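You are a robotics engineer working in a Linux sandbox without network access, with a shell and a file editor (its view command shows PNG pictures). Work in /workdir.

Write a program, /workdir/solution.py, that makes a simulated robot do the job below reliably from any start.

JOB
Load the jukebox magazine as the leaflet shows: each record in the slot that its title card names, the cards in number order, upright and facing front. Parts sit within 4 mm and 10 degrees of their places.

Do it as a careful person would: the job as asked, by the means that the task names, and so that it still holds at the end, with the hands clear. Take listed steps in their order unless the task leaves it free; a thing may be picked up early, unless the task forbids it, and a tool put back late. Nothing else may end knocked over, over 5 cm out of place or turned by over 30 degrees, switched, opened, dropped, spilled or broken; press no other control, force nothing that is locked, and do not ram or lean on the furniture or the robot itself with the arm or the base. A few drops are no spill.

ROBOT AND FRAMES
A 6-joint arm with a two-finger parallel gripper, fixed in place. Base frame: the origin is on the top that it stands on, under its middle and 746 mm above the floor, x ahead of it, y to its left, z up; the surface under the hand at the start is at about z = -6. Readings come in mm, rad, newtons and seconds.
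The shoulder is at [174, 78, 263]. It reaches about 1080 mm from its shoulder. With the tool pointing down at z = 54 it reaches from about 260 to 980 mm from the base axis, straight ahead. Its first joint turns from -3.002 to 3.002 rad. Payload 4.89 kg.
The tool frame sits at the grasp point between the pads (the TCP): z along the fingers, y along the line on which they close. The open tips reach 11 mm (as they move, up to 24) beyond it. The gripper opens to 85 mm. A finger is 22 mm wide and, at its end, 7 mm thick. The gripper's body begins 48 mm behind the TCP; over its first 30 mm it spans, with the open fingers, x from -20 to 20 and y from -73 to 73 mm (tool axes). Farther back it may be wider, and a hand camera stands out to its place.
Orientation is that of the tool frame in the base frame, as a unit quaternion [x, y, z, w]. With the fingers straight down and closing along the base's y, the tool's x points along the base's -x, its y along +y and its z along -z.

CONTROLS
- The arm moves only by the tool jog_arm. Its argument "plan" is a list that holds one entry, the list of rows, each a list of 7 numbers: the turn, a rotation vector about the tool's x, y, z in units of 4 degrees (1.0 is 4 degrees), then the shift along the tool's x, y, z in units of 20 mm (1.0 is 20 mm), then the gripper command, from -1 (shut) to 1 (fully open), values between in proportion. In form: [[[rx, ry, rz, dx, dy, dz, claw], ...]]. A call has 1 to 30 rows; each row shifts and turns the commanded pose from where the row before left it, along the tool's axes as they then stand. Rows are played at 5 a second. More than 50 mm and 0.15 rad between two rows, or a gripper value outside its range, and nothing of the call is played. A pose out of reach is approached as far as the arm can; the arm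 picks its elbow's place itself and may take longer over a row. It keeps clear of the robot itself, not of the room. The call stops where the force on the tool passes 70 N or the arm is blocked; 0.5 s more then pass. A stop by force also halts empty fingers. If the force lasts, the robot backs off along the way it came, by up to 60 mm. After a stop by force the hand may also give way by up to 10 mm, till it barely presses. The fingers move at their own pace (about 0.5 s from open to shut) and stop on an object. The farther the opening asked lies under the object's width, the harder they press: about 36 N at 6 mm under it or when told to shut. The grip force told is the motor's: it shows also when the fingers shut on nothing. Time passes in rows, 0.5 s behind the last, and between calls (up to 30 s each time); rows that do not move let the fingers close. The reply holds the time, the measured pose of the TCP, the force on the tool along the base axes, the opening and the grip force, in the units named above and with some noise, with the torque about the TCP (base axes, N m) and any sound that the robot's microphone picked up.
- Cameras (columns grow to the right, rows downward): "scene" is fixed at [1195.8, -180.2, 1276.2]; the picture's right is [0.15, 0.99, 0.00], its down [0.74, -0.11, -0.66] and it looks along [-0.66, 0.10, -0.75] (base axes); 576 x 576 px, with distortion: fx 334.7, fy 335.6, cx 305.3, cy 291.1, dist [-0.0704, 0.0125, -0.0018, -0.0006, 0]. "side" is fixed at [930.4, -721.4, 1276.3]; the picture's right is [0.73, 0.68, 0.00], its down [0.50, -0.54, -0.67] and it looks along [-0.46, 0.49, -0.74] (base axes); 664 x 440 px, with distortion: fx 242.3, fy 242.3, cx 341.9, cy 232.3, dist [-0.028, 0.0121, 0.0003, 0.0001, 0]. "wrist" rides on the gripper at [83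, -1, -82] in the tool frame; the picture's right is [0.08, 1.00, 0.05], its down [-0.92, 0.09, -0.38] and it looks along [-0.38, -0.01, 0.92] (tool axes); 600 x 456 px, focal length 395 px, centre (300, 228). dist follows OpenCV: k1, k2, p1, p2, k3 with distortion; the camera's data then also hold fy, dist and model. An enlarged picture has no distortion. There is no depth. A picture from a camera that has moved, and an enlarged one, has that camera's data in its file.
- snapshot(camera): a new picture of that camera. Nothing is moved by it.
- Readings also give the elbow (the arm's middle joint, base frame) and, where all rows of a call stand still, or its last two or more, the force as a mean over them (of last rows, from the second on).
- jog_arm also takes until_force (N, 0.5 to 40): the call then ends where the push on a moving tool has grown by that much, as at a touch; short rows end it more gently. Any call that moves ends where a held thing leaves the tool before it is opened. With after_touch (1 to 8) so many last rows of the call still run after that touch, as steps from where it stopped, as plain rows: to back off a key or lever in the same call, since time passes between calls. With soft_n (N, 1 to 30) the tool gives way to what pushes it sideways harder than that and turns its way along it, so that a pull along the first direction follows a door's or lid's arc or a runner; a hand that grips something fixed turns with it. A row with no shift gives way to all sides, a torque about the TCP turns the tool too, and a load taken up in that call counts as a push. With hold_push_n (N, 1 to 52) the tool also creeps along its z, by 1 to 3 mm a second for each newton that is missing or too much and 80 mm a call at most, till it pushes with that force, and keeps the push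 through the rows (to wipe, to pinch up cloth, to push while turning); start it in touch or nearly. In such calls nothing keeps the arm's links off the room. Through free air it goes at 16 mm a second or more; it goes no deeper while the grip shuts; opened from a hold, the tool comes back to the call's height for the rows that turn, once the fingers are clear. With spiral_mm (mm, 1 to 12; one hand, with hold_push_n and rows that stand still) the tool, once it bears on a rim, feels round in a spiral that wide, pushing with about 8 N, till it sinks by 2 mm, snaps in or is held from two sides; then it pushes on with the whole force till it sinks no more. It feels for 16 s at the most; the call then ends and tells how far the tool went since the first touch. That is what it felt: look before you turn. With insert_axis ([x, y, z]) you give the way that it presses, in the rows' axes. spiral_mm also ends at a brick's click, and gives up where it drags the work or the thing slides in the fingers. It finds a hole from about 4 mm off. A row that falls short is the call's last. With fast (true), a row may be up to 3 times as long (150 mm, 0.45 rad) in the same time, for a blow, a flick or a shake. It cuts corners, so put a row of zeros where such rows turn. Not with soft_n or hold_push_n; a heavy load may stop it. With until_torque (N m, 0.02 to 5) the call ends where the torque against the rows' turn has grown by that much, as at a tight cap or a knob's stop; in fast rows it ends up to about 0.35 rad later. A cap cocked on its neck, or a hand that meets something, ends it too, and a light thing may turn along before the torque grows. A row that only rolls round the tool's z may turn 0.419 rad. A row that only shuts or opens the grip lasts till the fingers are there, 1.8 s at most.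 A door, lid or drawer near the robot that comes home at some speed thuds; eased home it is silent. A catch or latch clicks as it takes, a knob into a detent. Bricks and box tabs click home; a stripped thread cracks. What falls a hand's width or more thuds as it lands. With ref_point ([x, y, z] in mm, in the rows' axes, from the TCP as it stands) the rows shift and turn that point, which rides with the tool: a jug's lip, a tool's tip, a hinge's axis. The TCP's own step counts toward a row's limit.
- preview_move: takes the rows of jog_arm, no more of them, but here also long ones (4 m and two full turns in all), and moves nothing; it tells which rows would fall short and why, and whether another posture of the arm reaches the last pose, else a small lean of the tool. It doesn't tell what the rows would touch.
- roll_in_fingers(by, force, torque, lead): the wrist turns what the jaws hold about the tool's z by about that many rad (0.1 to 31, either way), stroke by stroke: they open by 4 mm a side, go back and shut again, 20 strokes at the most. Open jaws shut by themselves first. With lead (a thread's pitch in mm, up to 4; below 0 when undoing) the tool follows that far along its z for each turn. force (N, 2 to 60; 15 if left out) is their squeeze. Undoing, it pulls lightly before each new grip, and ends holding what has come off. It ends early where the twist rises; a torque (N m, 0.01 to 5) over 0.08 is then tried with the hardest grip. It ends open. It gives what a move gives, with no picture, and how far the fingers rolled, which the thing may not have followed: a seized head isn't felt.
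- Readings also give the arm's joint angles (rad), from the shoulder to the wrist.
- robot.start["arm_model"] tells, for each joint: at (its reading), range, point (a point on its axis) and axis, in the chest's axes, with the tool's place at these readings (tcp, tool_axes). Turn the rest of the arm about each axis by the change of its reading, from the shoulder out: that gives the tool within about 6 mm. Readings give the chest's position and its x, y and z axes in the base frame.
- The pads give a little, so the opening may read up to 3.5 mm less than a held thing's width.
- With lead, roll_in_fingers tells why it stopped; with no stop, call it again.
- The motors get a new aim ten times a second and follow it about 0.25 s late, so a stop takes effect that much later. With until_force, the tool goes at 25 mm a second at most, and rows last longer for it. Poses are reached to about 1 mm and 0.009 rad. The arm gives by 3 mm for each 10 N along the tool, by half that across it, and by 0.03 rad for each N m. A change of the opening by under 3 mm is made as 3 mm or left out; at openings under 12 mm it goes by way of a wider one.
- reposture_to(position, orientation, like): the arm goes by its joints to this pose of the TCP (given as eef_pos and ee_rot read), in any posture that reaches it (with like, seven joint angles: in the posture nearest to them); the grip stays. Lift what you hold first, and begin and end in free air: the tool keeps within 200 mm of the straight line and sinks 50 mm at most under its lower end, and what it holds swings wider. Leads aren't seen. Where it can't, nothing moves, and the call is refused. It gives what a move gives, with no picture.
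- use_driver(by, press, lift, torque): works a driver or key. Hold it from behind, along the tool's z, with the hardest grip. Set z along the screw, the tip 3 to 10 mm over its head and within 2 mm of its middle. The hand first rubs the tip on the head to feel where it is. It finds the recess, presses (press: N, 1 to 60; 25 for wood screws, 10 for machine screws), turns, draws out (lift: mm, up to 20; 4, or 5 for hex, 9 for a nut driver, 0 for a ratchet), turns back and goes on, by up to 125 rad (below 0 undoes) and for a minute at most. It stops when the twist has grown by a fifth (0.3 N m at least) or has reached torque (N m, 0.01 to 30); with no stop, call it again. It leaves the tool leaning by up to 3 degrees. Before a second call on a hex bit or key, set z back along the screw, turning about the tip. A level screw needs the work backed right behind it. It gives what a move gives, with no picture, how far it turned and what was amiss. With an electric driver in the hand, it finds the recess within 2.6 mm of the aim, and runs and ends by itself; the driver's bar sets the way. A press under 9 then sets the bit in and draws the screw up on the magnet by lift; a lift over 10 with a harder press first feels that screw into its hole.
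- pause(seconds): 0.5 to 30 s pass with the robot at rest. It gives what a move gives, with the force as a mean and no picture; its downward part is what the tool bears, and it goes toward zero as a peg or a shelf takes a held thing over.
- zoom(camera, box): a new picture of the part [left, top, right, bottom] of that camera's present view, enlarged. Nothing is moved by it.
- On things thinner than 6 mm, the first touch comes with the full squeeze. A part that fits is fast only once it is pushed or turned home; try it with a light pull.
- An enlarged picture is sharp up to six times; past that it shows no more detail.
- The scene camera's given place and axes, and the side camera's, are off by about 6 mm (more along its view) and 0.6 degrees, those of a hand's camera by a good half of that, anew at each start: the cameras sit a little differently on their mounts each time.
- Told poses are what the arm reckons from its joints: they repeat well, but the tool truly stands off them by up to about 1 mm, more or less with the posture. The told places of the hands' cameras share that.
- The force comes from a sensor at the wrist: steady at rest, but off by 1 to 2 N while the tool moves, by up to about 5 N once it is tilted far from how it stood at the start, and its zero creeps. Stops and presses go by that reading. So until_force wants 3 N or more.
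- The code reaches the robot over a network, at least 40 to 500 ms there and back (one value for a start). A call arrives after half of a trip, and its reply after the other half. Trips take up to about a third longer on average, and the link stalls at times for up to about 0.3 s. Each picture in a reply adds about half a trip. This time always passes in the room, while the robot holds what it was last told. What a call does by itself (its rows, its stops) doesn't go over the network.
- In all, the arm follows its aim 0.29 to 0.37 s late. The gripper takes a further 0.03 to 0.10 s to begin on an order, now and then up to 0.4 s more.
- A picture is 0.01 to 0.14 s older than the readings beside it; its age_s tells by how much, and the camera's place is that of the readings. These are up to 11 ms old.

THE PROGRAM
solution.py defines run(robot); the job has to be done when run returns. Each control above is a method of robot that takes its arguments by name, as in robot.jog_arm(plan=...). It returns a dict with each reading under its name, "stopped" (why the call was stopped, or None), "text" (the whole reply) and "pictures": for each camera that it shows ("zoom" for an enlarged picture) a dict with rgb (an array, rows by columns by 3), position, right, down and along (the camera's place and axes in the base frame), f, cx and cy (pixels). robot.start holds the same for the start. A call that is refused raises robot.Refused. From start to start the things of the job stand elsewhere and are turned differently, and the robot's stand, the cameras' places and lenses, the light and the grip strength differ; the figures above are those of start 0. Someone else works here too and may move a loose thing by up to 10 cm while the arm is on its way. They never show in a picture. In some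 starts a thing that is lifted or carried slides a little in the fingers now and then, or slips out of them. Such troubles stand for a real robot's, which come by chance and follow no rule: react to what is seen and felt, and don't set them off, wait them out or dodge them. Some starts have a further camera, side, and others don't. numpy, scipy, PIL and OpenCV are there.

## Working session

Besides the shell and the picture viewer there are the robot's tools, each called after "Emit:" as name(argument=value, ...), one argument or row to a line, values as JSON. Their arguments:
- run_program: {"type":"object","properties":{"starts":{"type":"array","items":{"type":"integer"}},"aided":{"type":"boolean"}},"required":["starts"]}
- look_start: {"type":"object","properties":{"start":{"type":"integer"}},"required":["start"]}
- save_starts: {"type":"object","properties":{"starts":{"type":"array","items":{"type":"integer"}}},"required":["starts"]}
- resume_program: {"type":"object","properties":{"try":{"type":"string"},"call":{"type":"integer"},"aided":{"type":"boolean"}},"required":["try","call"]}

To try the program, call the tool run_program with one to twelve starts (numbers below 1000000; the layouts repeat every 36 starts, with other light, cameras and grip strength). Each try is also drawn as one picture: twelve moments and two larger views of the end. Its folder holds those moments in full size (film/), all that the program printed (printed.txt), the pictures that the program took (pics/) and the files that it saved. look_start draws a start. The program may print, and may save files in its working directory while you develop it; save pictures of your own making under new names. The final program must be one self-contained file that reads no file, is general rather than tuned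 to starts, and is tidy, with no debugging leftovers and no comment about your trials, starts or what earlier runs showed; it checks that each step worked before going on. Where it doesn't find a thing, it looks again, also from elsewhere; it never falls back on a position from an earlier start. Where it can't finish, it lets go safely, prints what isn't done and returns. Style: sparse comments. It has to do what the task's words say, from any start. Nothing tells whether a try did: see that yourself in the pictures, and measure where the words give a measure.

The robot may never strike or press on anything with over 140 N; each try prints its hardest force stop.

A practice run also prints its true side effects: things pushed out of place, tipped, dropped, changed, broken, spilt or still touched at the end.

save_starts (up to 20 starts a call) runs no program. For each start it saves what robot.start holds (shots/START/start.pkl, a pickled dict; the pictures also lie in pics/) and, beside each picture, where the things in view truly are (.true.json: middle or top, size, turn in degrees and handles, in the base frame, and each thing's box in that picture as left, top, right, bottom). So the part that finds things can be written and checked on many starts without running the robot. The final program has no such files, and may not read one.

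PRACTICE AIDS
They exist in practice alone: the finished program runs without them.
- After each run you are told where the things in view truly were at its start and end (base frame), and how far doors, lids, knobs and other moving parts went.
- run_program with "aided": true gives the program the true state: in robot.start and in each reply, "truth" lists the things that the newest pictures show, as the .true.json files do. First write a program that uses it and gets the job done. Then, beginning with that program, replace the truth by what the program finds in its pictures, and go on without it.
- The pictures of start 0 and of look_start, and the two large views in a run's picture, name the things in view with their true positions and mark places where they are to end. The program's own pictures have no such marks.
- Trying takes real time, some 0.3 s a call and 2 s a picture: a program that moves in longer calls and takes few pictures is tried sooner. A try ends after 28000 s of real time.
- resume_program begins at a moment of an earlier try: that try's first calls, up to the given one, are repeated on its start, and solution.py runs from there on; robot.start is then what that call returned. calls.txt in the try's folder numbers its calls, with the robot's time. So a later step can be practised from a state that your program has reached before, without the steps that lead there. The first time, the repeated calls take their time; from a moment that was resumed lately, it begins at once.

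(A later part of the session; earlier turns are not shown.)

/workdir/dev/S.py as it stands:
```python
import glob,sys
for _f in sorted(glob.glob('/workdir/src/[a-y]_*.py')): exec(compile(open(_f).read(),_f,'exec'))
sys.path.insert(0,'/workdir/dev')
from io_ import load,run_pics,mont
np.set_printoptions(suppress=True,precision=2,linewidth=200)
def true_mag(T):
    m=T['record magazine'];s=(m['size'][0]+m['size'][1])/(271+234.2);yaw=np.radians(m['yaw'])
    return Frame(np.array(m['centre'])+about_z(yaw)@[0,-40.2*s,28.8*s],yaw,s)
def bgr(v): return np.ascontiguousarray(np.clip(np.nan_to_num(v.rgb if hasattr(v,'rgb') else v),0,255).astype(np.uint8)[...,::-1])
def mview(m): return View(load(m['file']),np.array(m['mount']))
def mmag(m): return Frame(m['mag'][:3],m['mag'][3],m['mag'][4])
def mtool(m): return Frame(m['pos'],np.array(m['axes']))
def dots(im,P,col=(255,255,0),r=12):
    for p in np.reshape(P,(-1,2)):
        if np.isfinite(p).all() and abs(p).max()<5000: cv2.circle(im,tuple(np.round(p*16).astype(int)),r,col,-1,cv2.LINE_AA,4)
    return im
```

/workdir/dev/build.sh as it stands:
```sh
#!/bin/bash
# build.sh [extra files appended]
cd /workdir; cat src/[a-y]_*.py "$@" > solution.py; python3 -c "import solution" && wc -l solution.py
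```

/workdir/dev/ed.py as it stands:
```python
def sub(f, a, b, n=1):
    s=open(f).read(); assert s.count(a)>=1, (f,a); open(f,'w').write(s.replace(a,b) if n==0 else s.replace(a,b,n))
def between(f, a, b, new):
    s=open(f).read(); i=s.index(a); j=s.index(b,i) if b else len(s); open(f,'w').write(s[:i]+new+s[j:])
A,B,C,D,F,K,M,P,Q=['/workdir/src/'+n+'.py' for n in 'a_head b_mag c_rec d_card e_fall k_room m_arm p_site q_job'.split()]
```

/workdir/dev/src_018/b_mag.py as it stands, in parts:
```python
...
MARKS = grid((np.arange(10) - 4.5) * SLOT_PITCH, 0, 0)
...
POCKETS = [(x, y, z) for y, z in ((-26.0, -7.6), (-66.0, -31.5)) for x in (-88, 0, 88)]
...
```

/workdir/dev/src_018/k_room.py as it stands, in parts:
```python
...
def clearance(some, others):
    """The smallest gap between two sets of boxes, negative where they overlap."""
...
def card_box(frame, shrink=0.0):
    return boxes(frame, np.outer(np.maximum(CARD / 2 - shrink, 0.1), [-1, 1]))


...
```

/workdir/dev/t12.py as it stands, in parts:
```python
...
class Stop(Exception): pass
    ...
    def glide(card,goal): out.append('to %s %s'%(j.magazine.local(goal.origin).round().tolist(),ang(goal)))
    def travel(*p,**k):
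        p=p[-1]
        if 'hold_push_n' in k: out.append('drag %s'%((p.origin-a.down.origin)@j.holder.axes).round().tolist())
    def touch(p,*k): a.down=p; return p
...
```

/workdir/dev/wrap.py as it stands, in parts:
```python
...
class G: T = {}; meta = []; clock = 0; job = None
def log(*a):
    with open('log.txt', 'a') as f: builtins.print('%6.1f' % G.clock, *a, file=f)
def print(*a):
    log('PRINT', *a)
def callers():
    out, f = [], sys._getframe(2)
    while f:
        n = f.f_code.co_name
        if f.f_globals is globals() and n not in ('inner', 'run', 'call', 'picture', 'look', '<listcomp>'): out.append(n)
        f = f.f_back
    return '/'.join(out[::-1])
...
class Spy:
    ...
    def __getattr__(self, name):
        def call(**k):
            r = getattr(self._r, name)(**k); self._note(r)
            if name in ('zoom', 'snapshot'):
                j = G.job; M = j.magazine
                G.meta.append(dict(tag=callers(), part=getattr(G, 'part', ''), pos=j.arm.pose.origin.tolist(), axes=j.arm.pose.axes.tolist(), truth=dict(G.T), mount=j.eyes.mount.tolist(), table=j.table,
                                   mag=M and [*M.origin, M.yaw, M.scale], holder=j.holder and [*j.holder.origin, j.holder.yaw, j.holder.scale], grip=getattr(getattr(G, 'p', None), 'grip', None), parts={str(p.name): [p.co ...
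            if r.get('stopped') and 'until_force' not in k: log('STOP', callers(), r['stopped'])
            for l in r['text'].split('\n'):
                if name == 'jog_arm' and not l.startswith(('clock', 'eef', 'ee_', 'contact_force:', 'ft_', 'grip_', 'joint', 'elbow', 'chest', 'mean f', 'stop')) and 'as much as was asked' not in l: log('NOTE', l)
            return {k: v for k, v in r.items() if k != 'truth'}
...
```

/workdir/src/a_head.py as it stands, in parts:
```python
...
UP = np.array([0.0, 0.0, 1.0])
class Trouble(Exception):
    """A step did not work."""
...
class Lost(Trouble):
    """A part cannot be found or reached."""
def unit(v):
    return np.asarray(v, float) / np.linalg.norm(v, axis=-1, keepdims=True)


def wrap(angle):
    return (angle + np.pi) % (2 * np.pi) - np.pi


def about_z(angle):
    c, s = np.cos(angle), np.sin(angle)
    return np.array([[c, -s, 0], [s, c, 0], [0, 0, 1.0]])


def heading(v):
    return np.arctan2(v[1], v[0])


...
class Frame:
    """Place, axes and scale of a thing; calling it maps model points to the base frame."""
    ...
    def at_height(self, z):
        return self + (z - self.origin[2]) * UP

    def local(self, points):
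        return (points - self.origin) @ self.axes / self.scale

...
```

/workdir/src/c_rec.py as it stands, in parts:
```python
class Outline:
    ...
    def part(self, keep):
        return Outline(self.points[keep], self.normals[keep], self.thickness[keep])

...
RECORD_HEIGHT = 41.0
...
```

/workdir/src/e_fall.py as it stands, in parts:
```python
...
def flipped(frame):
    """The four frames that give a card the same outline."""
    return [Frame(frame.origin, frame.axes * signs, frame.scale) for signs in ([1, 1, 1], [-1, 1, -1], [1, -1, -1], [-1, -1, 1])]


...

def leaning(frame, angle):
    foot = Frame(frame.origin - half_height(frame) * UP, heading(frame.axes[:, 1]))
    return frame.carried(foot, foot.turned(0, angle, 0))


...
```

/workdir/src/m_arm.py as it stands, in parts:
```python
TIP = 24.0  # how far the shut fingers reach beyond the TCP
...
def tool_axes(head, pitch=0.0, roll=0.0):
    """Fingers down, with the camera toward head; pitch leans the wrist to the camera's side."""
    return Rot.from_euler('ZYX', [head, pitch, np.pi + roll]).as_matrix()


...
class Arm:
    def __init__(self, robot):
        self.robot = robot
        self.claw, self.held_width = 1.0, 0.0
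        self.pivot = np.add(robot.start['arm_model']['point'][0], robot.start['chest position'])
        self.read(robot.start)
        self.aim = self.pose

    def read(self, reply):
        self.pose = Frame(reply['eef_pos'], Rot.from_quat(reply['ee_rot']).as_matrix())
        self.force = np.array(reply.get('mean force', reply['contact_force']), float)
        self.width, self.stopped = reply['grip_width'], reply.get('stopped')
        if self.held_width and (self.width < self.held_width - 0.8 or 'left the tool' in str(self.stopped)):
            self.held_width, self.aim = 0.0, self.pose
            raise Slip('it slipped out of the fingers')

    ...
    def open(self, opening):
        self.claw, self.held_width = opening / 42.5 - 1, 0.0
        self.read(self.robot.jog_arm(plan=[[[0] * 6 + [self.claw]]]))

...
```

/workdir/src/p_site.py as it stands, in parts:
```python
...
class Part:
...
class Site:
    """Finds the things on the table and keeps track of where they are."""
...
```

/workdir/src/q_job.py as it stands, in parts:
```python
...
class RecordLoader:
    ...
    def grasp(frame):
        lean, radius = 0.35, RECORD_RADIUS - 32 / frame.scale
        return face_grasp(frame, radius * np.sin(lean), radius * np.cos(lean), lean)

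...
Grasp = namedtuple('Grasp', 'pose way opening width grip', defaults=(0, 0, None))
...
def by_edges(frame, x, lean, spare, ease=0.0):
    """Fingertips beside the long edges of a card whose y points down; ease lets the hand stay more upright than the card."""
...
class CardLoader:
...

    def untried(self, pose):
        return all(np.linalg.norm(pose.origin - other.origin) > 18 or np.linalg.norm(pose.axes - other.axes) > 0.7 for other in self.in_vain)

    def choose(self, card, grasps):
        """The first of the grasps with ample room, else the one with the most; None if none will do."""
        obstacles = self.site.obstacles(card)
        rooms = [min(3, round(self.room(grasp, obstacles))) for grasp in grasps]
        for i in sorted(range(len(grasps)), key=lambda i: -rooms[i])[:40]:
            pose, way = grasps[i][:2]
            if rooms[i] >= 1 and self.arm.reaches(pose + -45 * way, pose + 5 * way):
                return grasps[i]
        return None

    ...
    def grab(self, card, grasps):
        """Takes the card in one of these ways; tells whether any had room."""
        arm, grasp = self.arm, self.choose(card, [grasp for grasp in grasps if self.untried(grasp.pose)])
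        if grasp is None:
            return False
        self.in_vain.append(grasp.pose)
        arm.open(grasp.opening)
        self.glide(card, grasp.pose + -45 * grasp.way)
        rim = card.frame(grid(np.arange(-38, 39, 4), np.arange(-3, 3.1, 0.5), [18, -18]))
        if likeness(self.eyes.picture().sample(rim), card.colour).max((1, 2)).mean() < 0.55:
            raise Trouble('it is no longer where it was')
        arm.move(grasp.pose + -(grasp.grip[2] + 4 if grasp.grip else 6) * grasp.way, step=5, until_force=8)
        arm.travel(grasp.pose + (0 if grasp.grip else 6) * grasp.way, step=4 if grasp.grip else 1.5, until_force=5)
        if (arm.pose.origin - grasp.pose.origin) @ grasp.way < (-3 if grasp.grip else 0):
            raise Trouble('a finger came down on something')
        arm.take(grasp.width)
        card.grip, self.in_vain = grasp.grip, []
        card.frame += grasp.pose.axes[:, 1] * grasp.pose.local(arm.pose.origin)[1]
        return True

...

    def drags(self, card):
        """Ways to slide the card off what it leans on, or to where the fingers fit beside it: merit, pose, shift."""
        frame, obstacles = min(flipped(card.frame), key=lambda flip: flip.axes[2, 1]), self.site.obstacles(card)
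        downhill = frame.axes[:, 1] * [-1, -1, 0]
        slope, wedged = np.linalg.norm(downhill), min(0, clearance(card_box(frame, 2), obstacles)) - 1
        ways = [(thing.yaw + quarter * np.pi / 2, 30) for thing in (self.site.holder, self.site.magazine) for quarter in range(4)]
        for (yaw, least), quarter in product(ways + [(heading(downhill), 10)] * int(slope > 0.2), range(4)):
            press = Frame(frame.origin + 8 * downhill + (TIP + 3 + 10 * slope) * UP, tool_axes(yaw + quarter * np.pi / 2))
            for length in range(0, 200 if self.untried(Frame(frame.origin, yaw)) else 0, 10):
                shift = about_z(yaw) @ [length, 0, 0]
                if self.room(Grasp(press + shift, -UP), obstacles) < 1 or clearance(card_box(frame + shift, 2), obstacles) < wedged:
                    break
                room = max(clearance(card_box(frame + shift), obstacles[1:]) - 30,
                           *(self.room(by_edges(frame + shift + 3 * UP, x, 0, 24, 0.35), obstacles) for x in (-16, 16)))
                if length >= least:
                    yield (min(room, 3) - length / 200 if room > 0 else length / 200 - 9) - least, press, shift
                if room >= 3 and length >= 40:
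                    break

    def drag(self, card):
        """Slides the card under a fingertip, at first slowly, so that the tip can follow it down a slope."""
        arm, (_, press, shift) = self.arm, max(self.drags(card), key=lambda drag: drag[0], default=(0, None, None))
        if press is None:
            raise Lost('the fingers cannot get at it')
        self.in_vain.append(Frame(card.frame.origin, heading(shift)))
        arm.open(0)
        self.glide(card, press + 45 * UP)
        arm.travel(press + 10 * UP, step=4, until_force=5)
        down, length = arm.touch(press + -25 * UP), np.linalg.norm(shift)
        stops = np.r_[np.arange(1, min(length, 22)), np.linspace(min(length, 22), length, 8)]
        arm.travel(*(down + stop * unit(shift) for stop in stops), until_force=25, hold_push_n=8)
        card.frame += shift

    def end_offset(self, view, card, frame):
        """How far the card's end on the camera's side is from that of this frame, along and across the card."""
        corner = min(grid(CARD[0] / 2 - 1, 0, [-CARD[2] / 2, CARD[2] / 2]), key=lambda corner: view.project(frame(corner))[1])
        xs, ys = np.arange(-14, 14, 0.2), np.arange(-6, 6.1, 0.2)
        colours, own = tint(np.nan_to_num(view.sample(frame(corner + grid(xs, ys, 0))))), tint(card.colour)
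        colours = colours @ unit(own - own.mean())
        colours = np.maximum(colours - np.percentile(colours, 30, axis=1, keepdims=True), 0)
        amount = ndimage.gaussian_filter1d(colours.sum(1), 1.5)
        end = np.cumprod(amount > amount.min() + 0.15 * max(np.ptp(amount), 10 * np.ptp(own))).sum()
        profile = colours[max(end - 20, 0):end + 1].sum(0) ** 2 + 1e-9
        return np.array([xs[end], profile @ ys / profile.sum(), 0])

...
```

```bash
cd /workdir && cat > dev/mkR.py <<'P'
"""mkR.py RUN TIME: writes dev/expR.py that restores the state at the last picture before TIME"""
import sys, json, re
run, t = sys.argv[1], float(sys.argv[2])
meta = json.load(open(f'/workdir/runs/{run}/meta.json'))
calls = [l.split() for l in open(f'/workdir/runs/{run}/calls.txt') if 'zoom' in l]
calls = calls[-len(meta):]
i = max(k for k, c in enumerate(calls) if float(c[1]) <= t)
m = meta[i]; m.pop('truth')
numbers = {a: int(b) for a, b in re.findall(r'found (\w+ \w+) (\d+)', open(f'/workdir/runs/{run}/log.txt').read())}
open('/workdir/dev/expR.py', 'w').write(f'''
RM, RN = {m!r}, {numbers!r}
def _restore(s):
    s.table = RM['table']; s.eyes.mount = np.array(RM['mount'])
    s.magazine = Frame(RM['mag'][:3], *RM['mag'][3:]); s.holder = Frame(RM['holder'][:3], *RM['holder'][3:]); before = True
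    for name, (c, o, a, ho, ha) in RM['parts'].items():
        p = Part(name, Frame(ho, np.array(ha), s.holder.scale), np.array(c)); p.frame = Frame(o, np.array(a), s.holder.scale); p.number = RN[name]
        if name == RM['part']: before = False; p.known = False
        p.done = before
        if 'record' in name: p.place = Frame(MARKS[p.number - 1] + [0, 85.8, RECORD_HEIGHT], -np.pi / 2); s.records.append(p)
        else: p.place = Frame(POCKETS[len(s.cards)], 0.0); s.cards.append(p)
        log('found', name, p.number)
    s.rack = Frame(np.mean([r.home.origin for r in s.records], 0), s.holder.axes, s.holder.scale).at_height(s.table)
Site.find_magazine = _restore
Site.survey_cards = Site.survey_records = lambda s: None
TRIES = 10
_load = load
def load(loader, part):
    if part.name != RM['part']: return False
    _load(loader, part)
    raise Trouble('experiment ends')
''')
print('call', calls[i][0], m['part'], m['tag'])
P
python3 - <<'P'
exec(open('/workdir/dev/ed.py').read())
sub('/workdir/dev/wrap.py',"            if r.get('stopped') and 'until_force' not in k","            if name == 'jog_arm' and '/drag' in callers() and 'glide' not in callers() and 'open' not in callers(): log('   d', G.job.holder.local(np.array(r['eef_pos']) - [0, 0, TIP]), r['contact_force'], (r.get('stopped') or '')[:70])\n            if r.get('stopped') and 'until_force' not in k")
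P
python3 dev/mkR.py 023_start4 594.5; dev/build.sh dev/wrap.py dev/expR.py
```

```text
call 291 red card load/load/locate_card/see_magazine
1534 solution.py
```

Emit:
resume_program(
  try="023_start4",
  call=219,
  aided=true,
)

```text
start 4: the program crashed; ended at 428 s after 0 calls; force stops 0; side effects: none; picture: runs/024_start4/film.png
truly, at the start (base frame, mm): red record middle [736.0, -356.0, 93.0], turned 133.0 degrees; red title card middle [401.0, 6.0, 19.0], turned 133.0 degrees; yellow record middle [845.0, -294.0, 93.0], turned 133.0 degrees; yellow title card middle [409.0, 157.0, 19.0], turned 133.0 degrees; green record middle [664.0, -396.0, 93.0], turned 133.0 degrees; green title card middle [441.0, 44.0, 19.0], turned 133.0 degrees; blue record middle [772.0, -335.0, 93.0], turned 133.0 degrees; blue title card middle [330.0, 82.0, 19.0], turned 133.0 degrees; orange record middle [700.0, -376.0, 93.0], turned 133.0 degrees; orange title card middle [370.0, 120.0, 19.0], turned 133.0 degrees; purple record middle [808.0, -315.0, 93.0], turned 133.0 degrees; purple title card middle [481.0, 82.0, 19.0], turned 133.0 degrees; record magazine middle [576.0, -135.0, 24.0], turned 127.0 degrees; magazine leaflet middle [433.0, -356.0, 120.0], turned 135.0 degrees
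truly, at the end (base frame, mm): red record middle [604.0, -248.0, 93.0], turned 37.0 degrees; red title card middle [411.0, 27.0, 5.0], turned 129.0 degrees; yellow record middle [576.0, -211.0, 93.0], turned 37.0 degrees; yellow title card middle [409.0, 157.0, 19.0], turned 133.0 degrees; green record middle [562.0, -193.0, 93.0], turned 37.0 degrees; green title card middle [443.0, 46.0, 19.0], turned 133.0 degrees; blue record middle [532.0, -153.0, 93.0], turned 37.0 degrees; blue title card middle [330.0, 82.0, 19.0], turned 133.0 degrees; orange record middle [503.0, -116.0, 93.0], turned 37.0 degrees; orange title card middle [370.0, 120.0, 19.0], turned 133.0 degrees; purple record middle [474.0, -78.0, 93.0], turned 37.0 degrees; purple title card middle [481.0, 82.0, 19.0], turned 133.0 degrees; record magazine middle [576.0, -135.0, 24.0], turned 127.0 degrees
Traceback (most recent call last):
  File "solution.py", line 1511, in run
    for p in G.job.records + G.job.cards:
             ^^^^^^^^^^^^^
AttributeError: 'Site' object has no attribute 'records'. Did you mean: 'record_in'?
```

```bash
cd /workdir && tail -5 runs/024_start4/log.txt; python3 - <<'P'
import pickle
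s=pickle.load(open('/workdir/shots/4/start.pkl','rb')); print(s['arm_model']['point'][0], s['chest position'])
exec(open('/workdir/dev/ed.py').read())
sub('/workdir/dev/mkR.py',"TRIES = 10\n","""TRIES = 10
_spy = Spy.__init__
def _spyinit(self, robot):
    _spy(self, robot); self.start = dict(robot.pause(seconds=0.5)); self.start['pictures'] = robot.snapshot(camera='wrist')['pictures']
    self.start['arm_model'] = dict(point=[%r])
Spy.__init__ = _spyinit
""" % (list(s['arm_model']['point'][0]),))
P
python3 dev/mkR.py 023_start4 428; dev/build.sh dev/wrap.py dev/expR.py
```

```text
  File "solution.py", line 770, in __init__
    view = View(robot.start['pictures']['wrist'], self.mount)
                ~~~~~~~~~~~~~~~~~~~~~~~^^^^^^^^^
KeyError: 'wrist'

[60.0, 0.0, 0.0] [0.1, -0.0, 262.8]
call 219 red card load/load/locate_card/see_magazine
1539 solution.py
```

Emit:
resume_program(
  try="023_start4",
  call=219,
  aided=true,
)

```text
start 4: the program ran to its end; ended at 876 s after 202 calls; force stops 0; side effects: none; picture: runs/025_start4/film.png
truly, at the start (base frame, mm): red record middle [736.0, -356.0, 93.0], turned 133.0 degrees; red title card middle [401.0, 6.0, 19.0], turned 133.0 degrees; yellow record middle [845.0, -294.0, 93.0], turned 133.0 degrees; yellow title card middle [409.0, 157.0, 19.0], turned 133.0 degrees; green record middle [664.0, -396.0, 93.0], turned 133.0 degrees; green title card middle [441.0, 44.0, 19.0], turned 133.0 degrees; blue record middle [772.0, -335.0, 93.0], turned 133.0 degrees; blue title card middle [330.0, 82.0, 19.0], turned 133.0 degrees; orange record middle [700.0, -376.0, 93.0], turned 133.0 degrees; orange title card middle [370.0, 120.0, 19.0], turned 133.0 degrees; purple record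 middle [808.0, -315.0, 93.0], turned 133.0 degrees; purple title card middle [481.0, 82.0, 19.0], turned 133.0 degrees; record magazine middle [576.0, -135.0, 24.0], turned 127.0 degrees; magazine leaflet middle [433.0, -356.0, 120.0], turned 135.0 degrees
truly, at the end (base frame, mm): red record middle [604.0, -248.0, 93.0], turned 37.0 degrees; red title card middle [351.0, 98.0, 0.0], turned 134.0 degrees; yellow record middle [576.0, -211.0, 93.0], turned 37.0 degrees; yellow title card middle [409.0, 157.0, 19.0], turned 133.0 degrees; green record middle [562.0, -193.0, 93.0], turned 37.0 degrees; green title card middle [443.0, 46.0, 19.0], turned 133.0 degrees; blue record middle [532.0, -153.0, 93.0], turned 37.0 degrees; blue title card middle [329.0, 82.0, 19.0], turned 133.0 degrees; orange record middle [503.0, -116.0, 93.0], turned 37.0 degrees; orange title card middle [370.0, 120.0, 19.0], turned 133.0 degrees; purple record middle [474.0, -78.0, 93.0], turned 37.0 degrees; purple title card middle [481.0, 82.0, 19.0], turned 133.0 degrees; record magazine middle [576.0, -135.0, 24.0], turned 127.0 degrees
```

```bash
cd /workdir && sed -n '/LOAD red card/,$p' runs/025_start4/log.txt | grep -v "chose None\|FINAL\|refit" | cut -c1-200 | head -70
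```

```text
 427.6 LOAD red card
 444.1   inspect [-43.9  32.9] 0.90
 468.2   inspect [-52. -35.] 0.90
 478.1 LOCATED red card   H [-43.9  33.5  12.1] up [-0.   9.6  2.9] err [-0.2 -0.9 -1.7] at [228.1  72.7 -47.2] home[  8.7 -22.1 -13.4] tilt 105 yaw 2
 481.5   DRAG
 491.0    d [-44.5  30.7  28.2] [1.2, -0.7, 0.3] 
 493.9    d [-44.7  30.5  15. ] [0.7, -1.0, 1.0] stopped in row 11: the force on the tool changed by as much as was ask
 504.3    d [103.5  30.4  14. ] [3.8, -1.4, 7.0] 
 523.2   inspect [105.9  33.5] 0.56
 548.0   inspect [-52. -35.] 0.32
 568.6   inspect [ 52. -35.] 0.84
 578.4 LOCATED red card   H [54.3 31.8 13.3] up [-0.   9.6 -2.7] err [-0.5 -0.2 -0.5] at [325.1  81.3 -47.2] home[106.2 -23.1 -13.7] tilt 106 yaw 10
 581.7   DRAG
 590.9    d [55.  29.5 29.4] [1.3, -0.9, 0.7] 
 594.2    d [54.7 29.1 14.6] [1.8, -1.0, 0.8] stopped in row 13: the force on the tool changed by as much as was ask
 600.8    d [103.1  28.2  13.2] [3.6, -1.9, 7.9] 
 620.1   inspect [104.3  31.8] 0.77
 644.4   inspect [-52. -35.] 0.31
 664.8   inspect [ 52. -35.] 0.79
 685.6   inspect [-52.  35.] 0.57
 706.1   inspect [52. 35.] 0.92
 716.2 LOCATED red card printed  H [53.3 30.6 14. ] up [ 0.4 -9.6 -2.7] err [ 0.  -0.1  0.2] at [324.5  80.5 -47.2] home[105.6 -23.9 -13.7] tilt 104 yaw 11
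 719.5   DRAG
 730.2    d [53.9 28.2 29.9] [1.7, -1.6, -0.5] 
 733.2    d [54.2 28.6 16.7] [1.1, -0.8, 0.4] stopped in row 11: the force on the tool changed by as much as was ask
 735.9    d [46.2 28.1  9.9] [1.1, -0.7, -1.0] stopped in row 10: the force on the tool changed by as much as was ask
 753.6   inspect [-96.4  30.6] 0.26
 776.8   inspect [-52. -35.] 0.31
 797.0   inspect [ 52. -35.] 0.71
 817.2   inspect [-52.  35.] 0.35
 837.8   inspect [52. 35.] 0.74
 862.8 NOTE out of reach, approached as far as the arm can: row 16 (row 16: joint 3 at its end (1 is at the shoulder); short by 46.0 mm and 0.0 rad)
 863.8 NOTE out of reach, approached as far as the arm can: row 1 (row 1: joint 3 at its end (1 is at the shoulder); short by 36.0 mm and 0.0 rad)
 869.3 LOCATED red card   H [49.5 29.8  9.4] up [ 0.1 10.  -0.9] err [-1.8 -1.3  0.6] at [320.6  77.1 -52.2] home[101.4 -26.8 -18.6] tilt 90 yaw 7
 872.5   DRAG
 872.5 PRINT red card: the fingers cannot get at it
 872.5 PRINT The job is not finished: experiment ends
 872.5 PRINT Not done: the red card is not in its place
 872.5 PRINT Not done: the yellow card is not in its place
 872.5 PRINT Not done: the green card is not in its place
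 872.5 PRINT Not done: the blue card is not in its place
 872.5 PRINT Not done: the orange card is not in its place
 872.5 PRINT Not done: the purple card is not in its place
```

```bash
cd /workdir && python3 - <<'P'
exec(open('/workdir/dev/ed.py').read())
between(Q,"    def untried(self, pose):","    def choose(",'''    def failures(self, pose):
        return sum(np.linalg.norm(pose.origin - other.origin) < 18 and np.linalg.norm(pose.axes - other.axes) < 0.7 for other in self.in_vain)

''')
sub(Q,"if self.untried(grasp.pose)]","if not self.failures(grasp.pose)]")
between(Q,"    def drags(self, card):","    def end_offset(",'''    def drags(self, card):
        """Ways to slide the card off what it leans on, or to where the fingers fit beside it: merit, pose, shift."""
        frame, obstacles = min(flipped(card.frame), key=lambda flip: flip.axes[2, 1]), self.site.obstacles(card)
        slope, wedged = np.linalg.norm(downhill(frame)), min(0, clearance(card_box(frame, 2), obstacles)) - 1
        ways = [(thing.yaw + quarter * np.pi / 2, 30) for thing in (self.site.holder, self.site.magazine) for quarter in range(4)]
        for yaw, least in ways + [(heading(downhill(frame)), 10)] * int(slope > 0.2):
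            spot = frame.origin + 8 * downhill(frame) * (least == 10) + (TIP + 3 + 10 * slope) * UP
            presses = [Frame(spot, tool_axes(yaw + quarter * np.pi / 2)) for quarter in range(4)]
            for press in sorted(presses, key=lambda press: -min(5, self.room(Grasp(press, -UP), obstacles[1:]))):
                for length in range(0, 200, 10):
                    shift = about_z(yaw) @ [length, 0, 0]
                    if self.room(Grasp(press + shift, -UP), obstacles) < 1 or clearance(card_box(frame + shift, 2), obstacles) < wedged:
                        break
                    room = max(clearance(card_box(frame + shift), obstacles[1:]) - 30,
                               *(self.room(by_edges(frame + shift + 3 * UP, x, 0, 24, 0.35), obstacles) for x in (-16, 16)))
                    merit = min(room, 3) - length / 200 if room > 0 else length / 200 - 9
                    if length >= least:
                        yield merit - least - 40 * self.failures(Frame(frame.origin, yaw)), press, shift
                    if room >= 3 and length >= 40:
                        break

    def drag(self, card):
        """Slides the card under a fingertip, at first slowly and downhill, so that it comes to lie flat."""
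        arm, (_, press, shift) = self.arm, max(self.drags(card), key=lambda drag: drag[0], default=(0, None, None))
        if press is None:
            raise Lost('the fingers cannot get at it')
        self.in_vain.append(Frame(card.frame.origin, heading(shift)))
        arm.open(0)
        self.glide(card, press + 45 * UP)
        arm.travel(press + 10 * UP, step=4, until_force=5)
        down, length = arm.touch(press + -25 * UP), np.linalg.norm(shift)
        across = np.cross(UP, unit(shift))
        aside = across * np.clip(40 * across @ downhill(card.frame), -8, 8)
        stops = [*np.linspace(0, aside, 10), *(aside + stop * unit(shift) for stop in np.r_[1:min(length, 22), min(length, 22):length:8j])]
        arm.travel(*(down + stop for stop in stops), until_force=25, hold_push_n=8)
        card.frame += (arm.pose.origin - down.origin) * [1, 1, 0]

''')
sub(F,"def leaning(frame, angle):",'''def downhill(frame):
    """The level direction in which a card's face falls; its length is the sine of the slope."""
    return frame.axes[:, 1] * np.sign(frame.axes[2, 1]) * [1, 1, 0]


def leaning(frame, angle):''')
P
cat dev/t12.py; cat dev/off.py
```

```text
# offline: what does fetch plan for every located card of these runs
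exec(open('/workdir/dev/off.py').read())
class Stop(Exception): pass
def plan(j,c):
    L=CardLoader(j); a=j.arm; out=[]; a.fly=lambda p:None; a.held_width=0; t0=time.time()
    def ang(p): return np.round(np.degrees(wrap(a.coordinates(p)[3:]-[j.holder.yaw,0,0]))).astype(int).tolist()
    def grab(card,grasps):
        g=L.choose(card,grasps)
        if g is None: return False
        out.append('grab %s %s'%(ang(g.pose),g.grip and np.round(g.grip,1).tolist())); a.pose=g.pose+(0 if g.grip else 3)*g.way; a.aim=a.pose; a.width=g.width; card.grip=g.grip; return True
    def glide(card,goal): out.append('to %s %s'%(j.magazine.local(goal.origin).round().tolist(),ang(goal)))
    def travel(*p,**k):
        p=p[-1]
        if 'hold_push_n' in k: out.append('drag %s'%((p.origin-a.down.origin)@j.holder.axes).round().tolist())
    def touch(p,*k): a.down=p; return p
    L.grab=grab; L.glide=glide; L.regrip=lambda c:out.append('regrip'); a.open=a.move=lambda *k:None; a.settle=lambda:0; a.travel=travel; a.touch=touch
    try: L.fetch(c)
    except Trouble as e: out.append(repr(e))
    return ' '.join(out)+' %.0fs'%(time.time()-t0)
if __name__=='__main__':
  for d in sys.argv[1:]:
    seen=[]
    for m in run_pics(d):
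        if m['tag'].endswith('locate_card/see_magazine'):
            j=site_from(d,m); c=next(c for c in j.cards if c.name==m['part']); c.printed=c.frame.axes[2,1]<0.3
            if seen.count(c.name)>5: continue
            seen.append(c.name)
            print(d[-7:],c.name[:4],j.holder.local(c.frame.origin).round(),(c.frame.axes[2]*10).round(),plan(j,c))
exec(open('/workdir/dev/S.py').read())
import json,re,time
def site_from(d,m):
    j=Site.__new__(Site); a=j.arm=Arm.__new__(Arm); j.eyes=None
    a.pivot=np.array([60,0,263.]); a.pose=a.aim=mtool(m); a.claw=0;a.width=37;a.held_width=0; a.reaches=lambda *s:True
    j.magazine=mmag(m); h=m['holder']; j.holder=Frame(h[:3],h[3],h[4]); j.table=m['table']; j.records=[];j.cards=[]
    nums=dict(re.findall(r'found (\w+ \w+) (\d+)',open(d+'/log.txt').read()))
    for n,p in m['parts'].items():
        q=Part(n,Frame(p[3],np.array(p[4]),h[4]),np.array(p[0])); q.frame=Frame(p[1],np.array(p[2]),h[4]); q.number=int(nums[n])
        (j.cards if 'card' in n else j.records).append(q)
    for c,r,p in zip(j.cards,j.records,POCKETS): c.place=Frame(p,0.); r.place=Frame(MARKS[c.number-1]+[0,85.8,41],-np.pi/2)
    j.rack=Frame(np.mean([r.home.origin for r in j.records],0),j.holder.axes,h[4]).at_height(j.table)
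    return j
import pickle
AM=pickle.load(open(sorted(glob.glob('/workdir/shots/*/start.pkl'))[0],'rb'))['arm_model']
_i=[0,1,3,4,5,6]; _at=np.array(AM['at'])[_i]; _pt=np.array(AM['point'])[_i]+[0,0,263]; _ax=np.array(AM['axis'])[_i]; _rg=np.array(AM['range'])[_i]
def fk(q):
    p=np.array(AM['tcp'])+[0,0,263]; R=np.array(AM['tool_axes']).T
    Ts=Rot.from_rotvec(_ax*(q-_at)[:,None]).as_matrix()
    for k in range(5,-1,-1): p=_pt[k]+Ts[k]@(p-_pt[k]); R=Ts[k]@R
    return p,R
def ik(arm,pose):
    c=arm.coordinates(pose); e=arm.easy_head(pose)
    q0=np.clip([wrap(e-np.pi),0.5,1.2,1.7,1.57,-(c[3]-e)],_rg[:,0]+.01,_rg[:,1]-.01)
    def f(q): p,R=fk(q); return np.r_[p-pose.origin,200*(R-pose.axes).ravel()]
    r=least_squares(f,q0,bounds=_rg.T,max_nfev=40); return r.x,np.linalg.norm(r.fun)
def site_true(T):
    j=Site.__new__(Site); a=j.arm=Arm.__new__(Arm); j.eyes=None; a.pivot=np.array([60,0,263.]); a.claw=0;a.width=37;a.held_width=0
    a.reaches=lambda *s:all(ik(a,p)[1]<1 for p in s)
    j.magazine=true_mag(T); s=j.magazine.scale; j.table=j.magazine.origin[2]-60*s; j.records=[];j.cards=[]
    yaw=np.radians(T['red title card']['yaw'])
    for n,k,p in zip('red yellow green blue orange purple'.split(),(1,3,4,6,8,10),POCKETS):
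        c=Part(n+' card',Frame(T[n+' title card']['centre'],yaw,s),None); r=Part(n+' record',Frame(T[n+' record']['centre'],yaw,s),None)
        c.place=Frame(p,0.); r.place=Frame(MARKS[k-1]+[0,85.8,41],-np.pi/2); r.frame=j.seat(r); j.cards.append(c); j.records.append(r); c.number=r.number=k
    j.holder,j.rack=[Frame(np.mean([r.home.origin for r in P],0),yaw,s).at_height(j.table) for P in (j.cards,j.records)]
    return j
```

```bash
cd /workdir && export OMP_NUM_THREADS=1; dev/build.sh && python3 dev/t12.py runs/025_start4 runs/023_start4; dev/build.sh dev/wrap.py dev/expR.py
```

```text
1411 solution.py
1548 solution.pyTraceback (most recent call last):
  File "/workdir/dev/t12.py", line 23, in <module>
    for m in run_pics(d):
             ~~~~~~~~^^^
  File "/workdir/dev/io_.py", line 13, in run_pics
    assert len(fs)==len(meta),(len(fs),len(meta))
           ^^^^^^^^^^^^^^^^^^
AssertionError: (59, 57)
```

Emit:
resume_program(
  try="023_start4",
  call=219,
  aided=true,
)

```text
start 4: the program ran to its end; ended at 1302 s after 381 calls; force stops 1, the hardest at 73 N; side effects: none; picture: runs/026_start4/film.png
truly, at the start (base frame, mm): red record middle [736.0, -356.0, 93.0], turned 133.0 degrees; red title card middle [401.0, 6.0, 19.0], turned 133.0 degrees; yellow record middle [845.0, -294.0, 93.0], turned 133.0 degrees; yellow title card middle [409.0, 157.0, 19.0], turned 133.0 degrees; green record middle [664.0, -396.0, 93.0], turned 133.0 degrees; green title card middle [441.0, 44.0, 19.0], turned 133.0 degrees; blue record middle [772.0, -335.0, 93.0], turned 133.0 degrees; blue title card middle [330.0, 82.0, 19.0], turned 133.0 degrees; orange record middle [700.0, -376.0, 93.0], turned 133.0 degrees; orange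 title card middle [370.0, 120.0, 19.0], turned 133.0 degrees; purple record middle [808.0, -315.0, 93.0], turned 133.0 degrees; purple title card middle [481.0, 82.0, 19.0], turned 133.0 degrees; record magazine middle [576.0, -135.0, 24.0], turned 127.0 degrees; magazine leaflet middle [433.0, -356.0, 120.0], turned 135.0 degrees
truly, at the end (base frame, mm): red record middle [604.0, -248.0, 93.0], turned 37.0 degrees; red title card middle [345.0, 100.0, 5.0], turned 139.0 degrees; yellow record middle [576.0, -211.0, 93.0], turned 37.0 degrees; yellow title card middle [409.0, 157.0, 19.0], turned 133.0 degrees; green record middle [562.0, -193.0, 93.0], turned 37.0 degrees; green title card middle [443.0, 46.0, 19.0], turned 133.0 degrees; blue record middle [532.0, -153.0, 93.0], turned 37.0 degrees; blue title card middle [329.0, 82.0, 19.0], turned 134.0 degrees; orange record middle [503.0, -116.0, 93.0], turned 37.0 degrees; orange title card middle [370.0, 120.0, 19.0], turned 133.0 degrees; purple record middle [474.0, -78.0, 93.0], turned 37.0 degrees; purple title card middle [481.0, 82.0, 19.0], turned 133.0 degrees
```

```bash
cd /workdir && sed -n '/LOAD red card/,$p' runs/026_start4/log.txt | grep -v "chose None\|FINAL\|refit\|Not done" | cut -c1-200 | head -70
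```

```text
 427.6 LOAD red card
 444.1   inspect [-43.9  32.9] 0.90
 468.8   inspect [-52. -35.] 0.94
 479.1 LOCATED red card   H [-44.   33.6  12.2] up [-0.   9.6  2.7] err [-0.3 -1.1 -1.6] at [228.1  72.7 -47.2] home[  8.7 -22.1 -13.4] tilt 105 yaw 2
 482.5   DRAG
 492.0    d [-43.8  33.3  27.3] [0.4, -0.4, 0.0] 
 495.0    d [-43.8  33.   15.9] [0.6, -0.4, 0.7] stopped in row 11: the force on the tool changed by as much as was ask
 501.9    d [-26.2  24.7  12.5] [4.9, -2.4, 7.1] 
 508.2    d [106.   25.3   6.5] [-1.2, -2.6, 14.4] 
 527.3   inspect [105.7  25.9] 0.50
 554.8   inspect [-52. -35.] 0.87
 565.1 LOCATED red card   H [-16.3  33.1  12.2] up [-0.1  9.5 -3.2] err [-0.9  0.4 -1.6] at [254.   75.5 -47.2] home[ 34.9 -21.9 -13.4] tilt 105 yaw 6
 568.4   DRAG
 580.6    d [-17.2  30.5  27.4] [0.6, -0.7, -0.1] 
 583.3    d [-17.3  30.5  17.2] [1.3, -0.1, 0.5] stopped in row 9: the force on the tool changed by as much as was aske
 589.6    d [-17.6  20.1  14.2] [-0.1, -0.2, 7.4] 
 609.0   inspect [-16.6  22.7] 0.88
 634.2   inspect [-52. -35.] 0.88
 644.4 LOCATED red card   H [-17.4  33.   12.6] up [-0.   9.6  2.9] err [-0.1 -0.3 -1.2] at [254.1  75.4 -47.2] home[ 34.9 -21.9 -13.4] tilt 105 yaw 6
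 647.7   DRAG
 658.4    d [-17.4  31.4  28.1] [1.0, -0.4, -0.4] 
 661.4    d [-17.4  31.4  15.3] [1.4, -0.3, 1.4] stopped in row 11: the force on the tool changed by as much as was ask
 668.2    d [ 0.3 22.6 12. ] [5.6, -3.2, 7.8] 
 673.4    d [101.7  22.8  10.8] [1.5, -0.6, 0.0] 
 675.9 PRINT red card: the arm did not get there (out of reach)
 695.6   inspect [101.8  24.4] 0.52
 720.8   inspect [-52. -35.] 0.32
 742.1   inspect [ 52. -35.] 0.68
 763.7   inspect [-52.  35.] 0.40
 784.6   inspect [52. 35.] 0.57
 811.6 NOTE out of reach, approached as far as the arm can: row 16 (row 16: joint 3 at its end (1 is at the shoulder); short by 46.0 mm and 0.0 rad)
 812.7 NOTE out of reach, approached as far as the arm can: row 1 (row 1: joint 3 at its end (1 is at the shoulder); short by 36.0 mm and 0.0 rad)
 818.2 LOCATED red card   H [49.2 34.5 12.5] up [ 0.4  9.6 -2.7] err [-0.9 -0.8 -1.3] at [319.9  82.7 -47.2] home[101.2 -21.2 -13.7] tilt 106 yaw 7
 821.5   DRAG
 832.1    d [48.8 33.2 27.9] [0.8, -0.7, -0.2] 
 835.0    d [48.7 33.  15.8] [1.5, -0.4, 0.8] stopped in row 11: the force on the tool changed by as much as was ask
 841.2    d [46.7 22.9 12.9] [2.2, 0.0, 6.2] 
 860.0   inspect [47.2 24.4] 0.67
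 884.4   inspect [-52. -35.] 0.32
 905.3   inspect [ 52. -35.] 0.75
 926.7   inspect [-52.  35.] 0.41
 952.1 NOTE out of reach, approached as far as the arm can: row 16 (row 16: joint 3 at its end (1 is at the shoulder); short by 46.0 mm and 0.0 rad)
 953.2 NOTE out of reach, approached as far as the arm can: row 1 (row 1: joint 3 at its end (1 is at the shoulder); short by 36.0 mm and 0.0 rad)
 958.8 LOCATED red card   H [49.1 34.3 12.6] up [ 0.3  9.6 -2.7] err [-0.8 -0.7 -1.2] at [319.9  82.7 -47.2] home[101.2 -21.2 -13.7] tilt 106 yaw 7
 962.0   DRAG
 971.8    d [49.5 34.4 28.4] [1.2, -0.6, -0.6] 
 974.8    d [48.9 34.  15.6] [1.8, -0.6, 0.6] stopped in row 11: the force on the tool changed by as much as was ask
 981.6    d [67.8 25.  12.8] [5.0, -2.2, 8.6] 
 984.3    d [98.1 25.4 12.6] [4.3, -1.1, 5.6] 
 986.7 PRINT red card: the arm did not get there (out of reach)
1006.7   inspect [98.3 25.6] 0.81
1032.2   inspect [-52. -35.] 0.32
1053.9   inspect [ 52. -35.] 0.77
1074.7   inspect [-52.  35.] 0.58
1095.5   inspect [52. 35.] 0.62
1122.2 NOTE out of reach, approached as far as the arm can: row 16 (row 16: joint 3 at its end (1 is at the shoulder); short by 46.0 mm and 0.0 rad)
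1123.3 NOTE out of reach, approached as far as the arm can: row 1 (row 1: joint 3 at its end (1 is at the shoulder); short by 36.0 mm and 0.0 rad)
1128.8 LOCATED red card   H [53.9 31.2 12.8] up [ 0.3  9.4 -3.5] err [ 0.2 -0.1 -1. ] at [325.1  81.3 -47.2] home[106.2 -23.1 -13.7] tilt 105 yaw 10
1132.2   DRAG
1144.7    d [53.  32.7 28.7] [1.0, -0.1, -0.3] 
1147.4    d [52.5 32.8 17.5] [1.6, -0.8, -0.5] stopped in row 10: the force on the tool changed by as much as was ask
1150.6    d [52.1 24.2 15.5] [0.9, -0.9, -0.9] stopped in row 13: the force on the tool passed its limit at 73 N (the
1168.6   inspect [53.5 22.6] 0.71
1193.8   inspect [-52. -35.] 0.35
1214.6   inspect [ 52. -35.] 0.82
1235.5   inspect [-52.  35.] 0.57
1261.1 NOTE out of reach, approached as far as the arm can: row 16 (row 16: joint 3 at its end (1 is at the shoulder); short by 46.0 mm and 0.0 rad)
1263.0 NOTE out of reach, approached as far as the arm can: row 1 (row 1: joint 3 at its end (1 is at the shoulder); short by 36.0 mm and 0.0 rad)
1268.6 LOCATED red card   H [53.8 32.2 12.9] up [ 0.2  9.7 -2.3] err [-0.5 -0.9 -0.8] at [325.   81.4 -47.2] home[106.2 -23.1 -13.7] tilt 104 yaw 10
1271.9   DRAG
```

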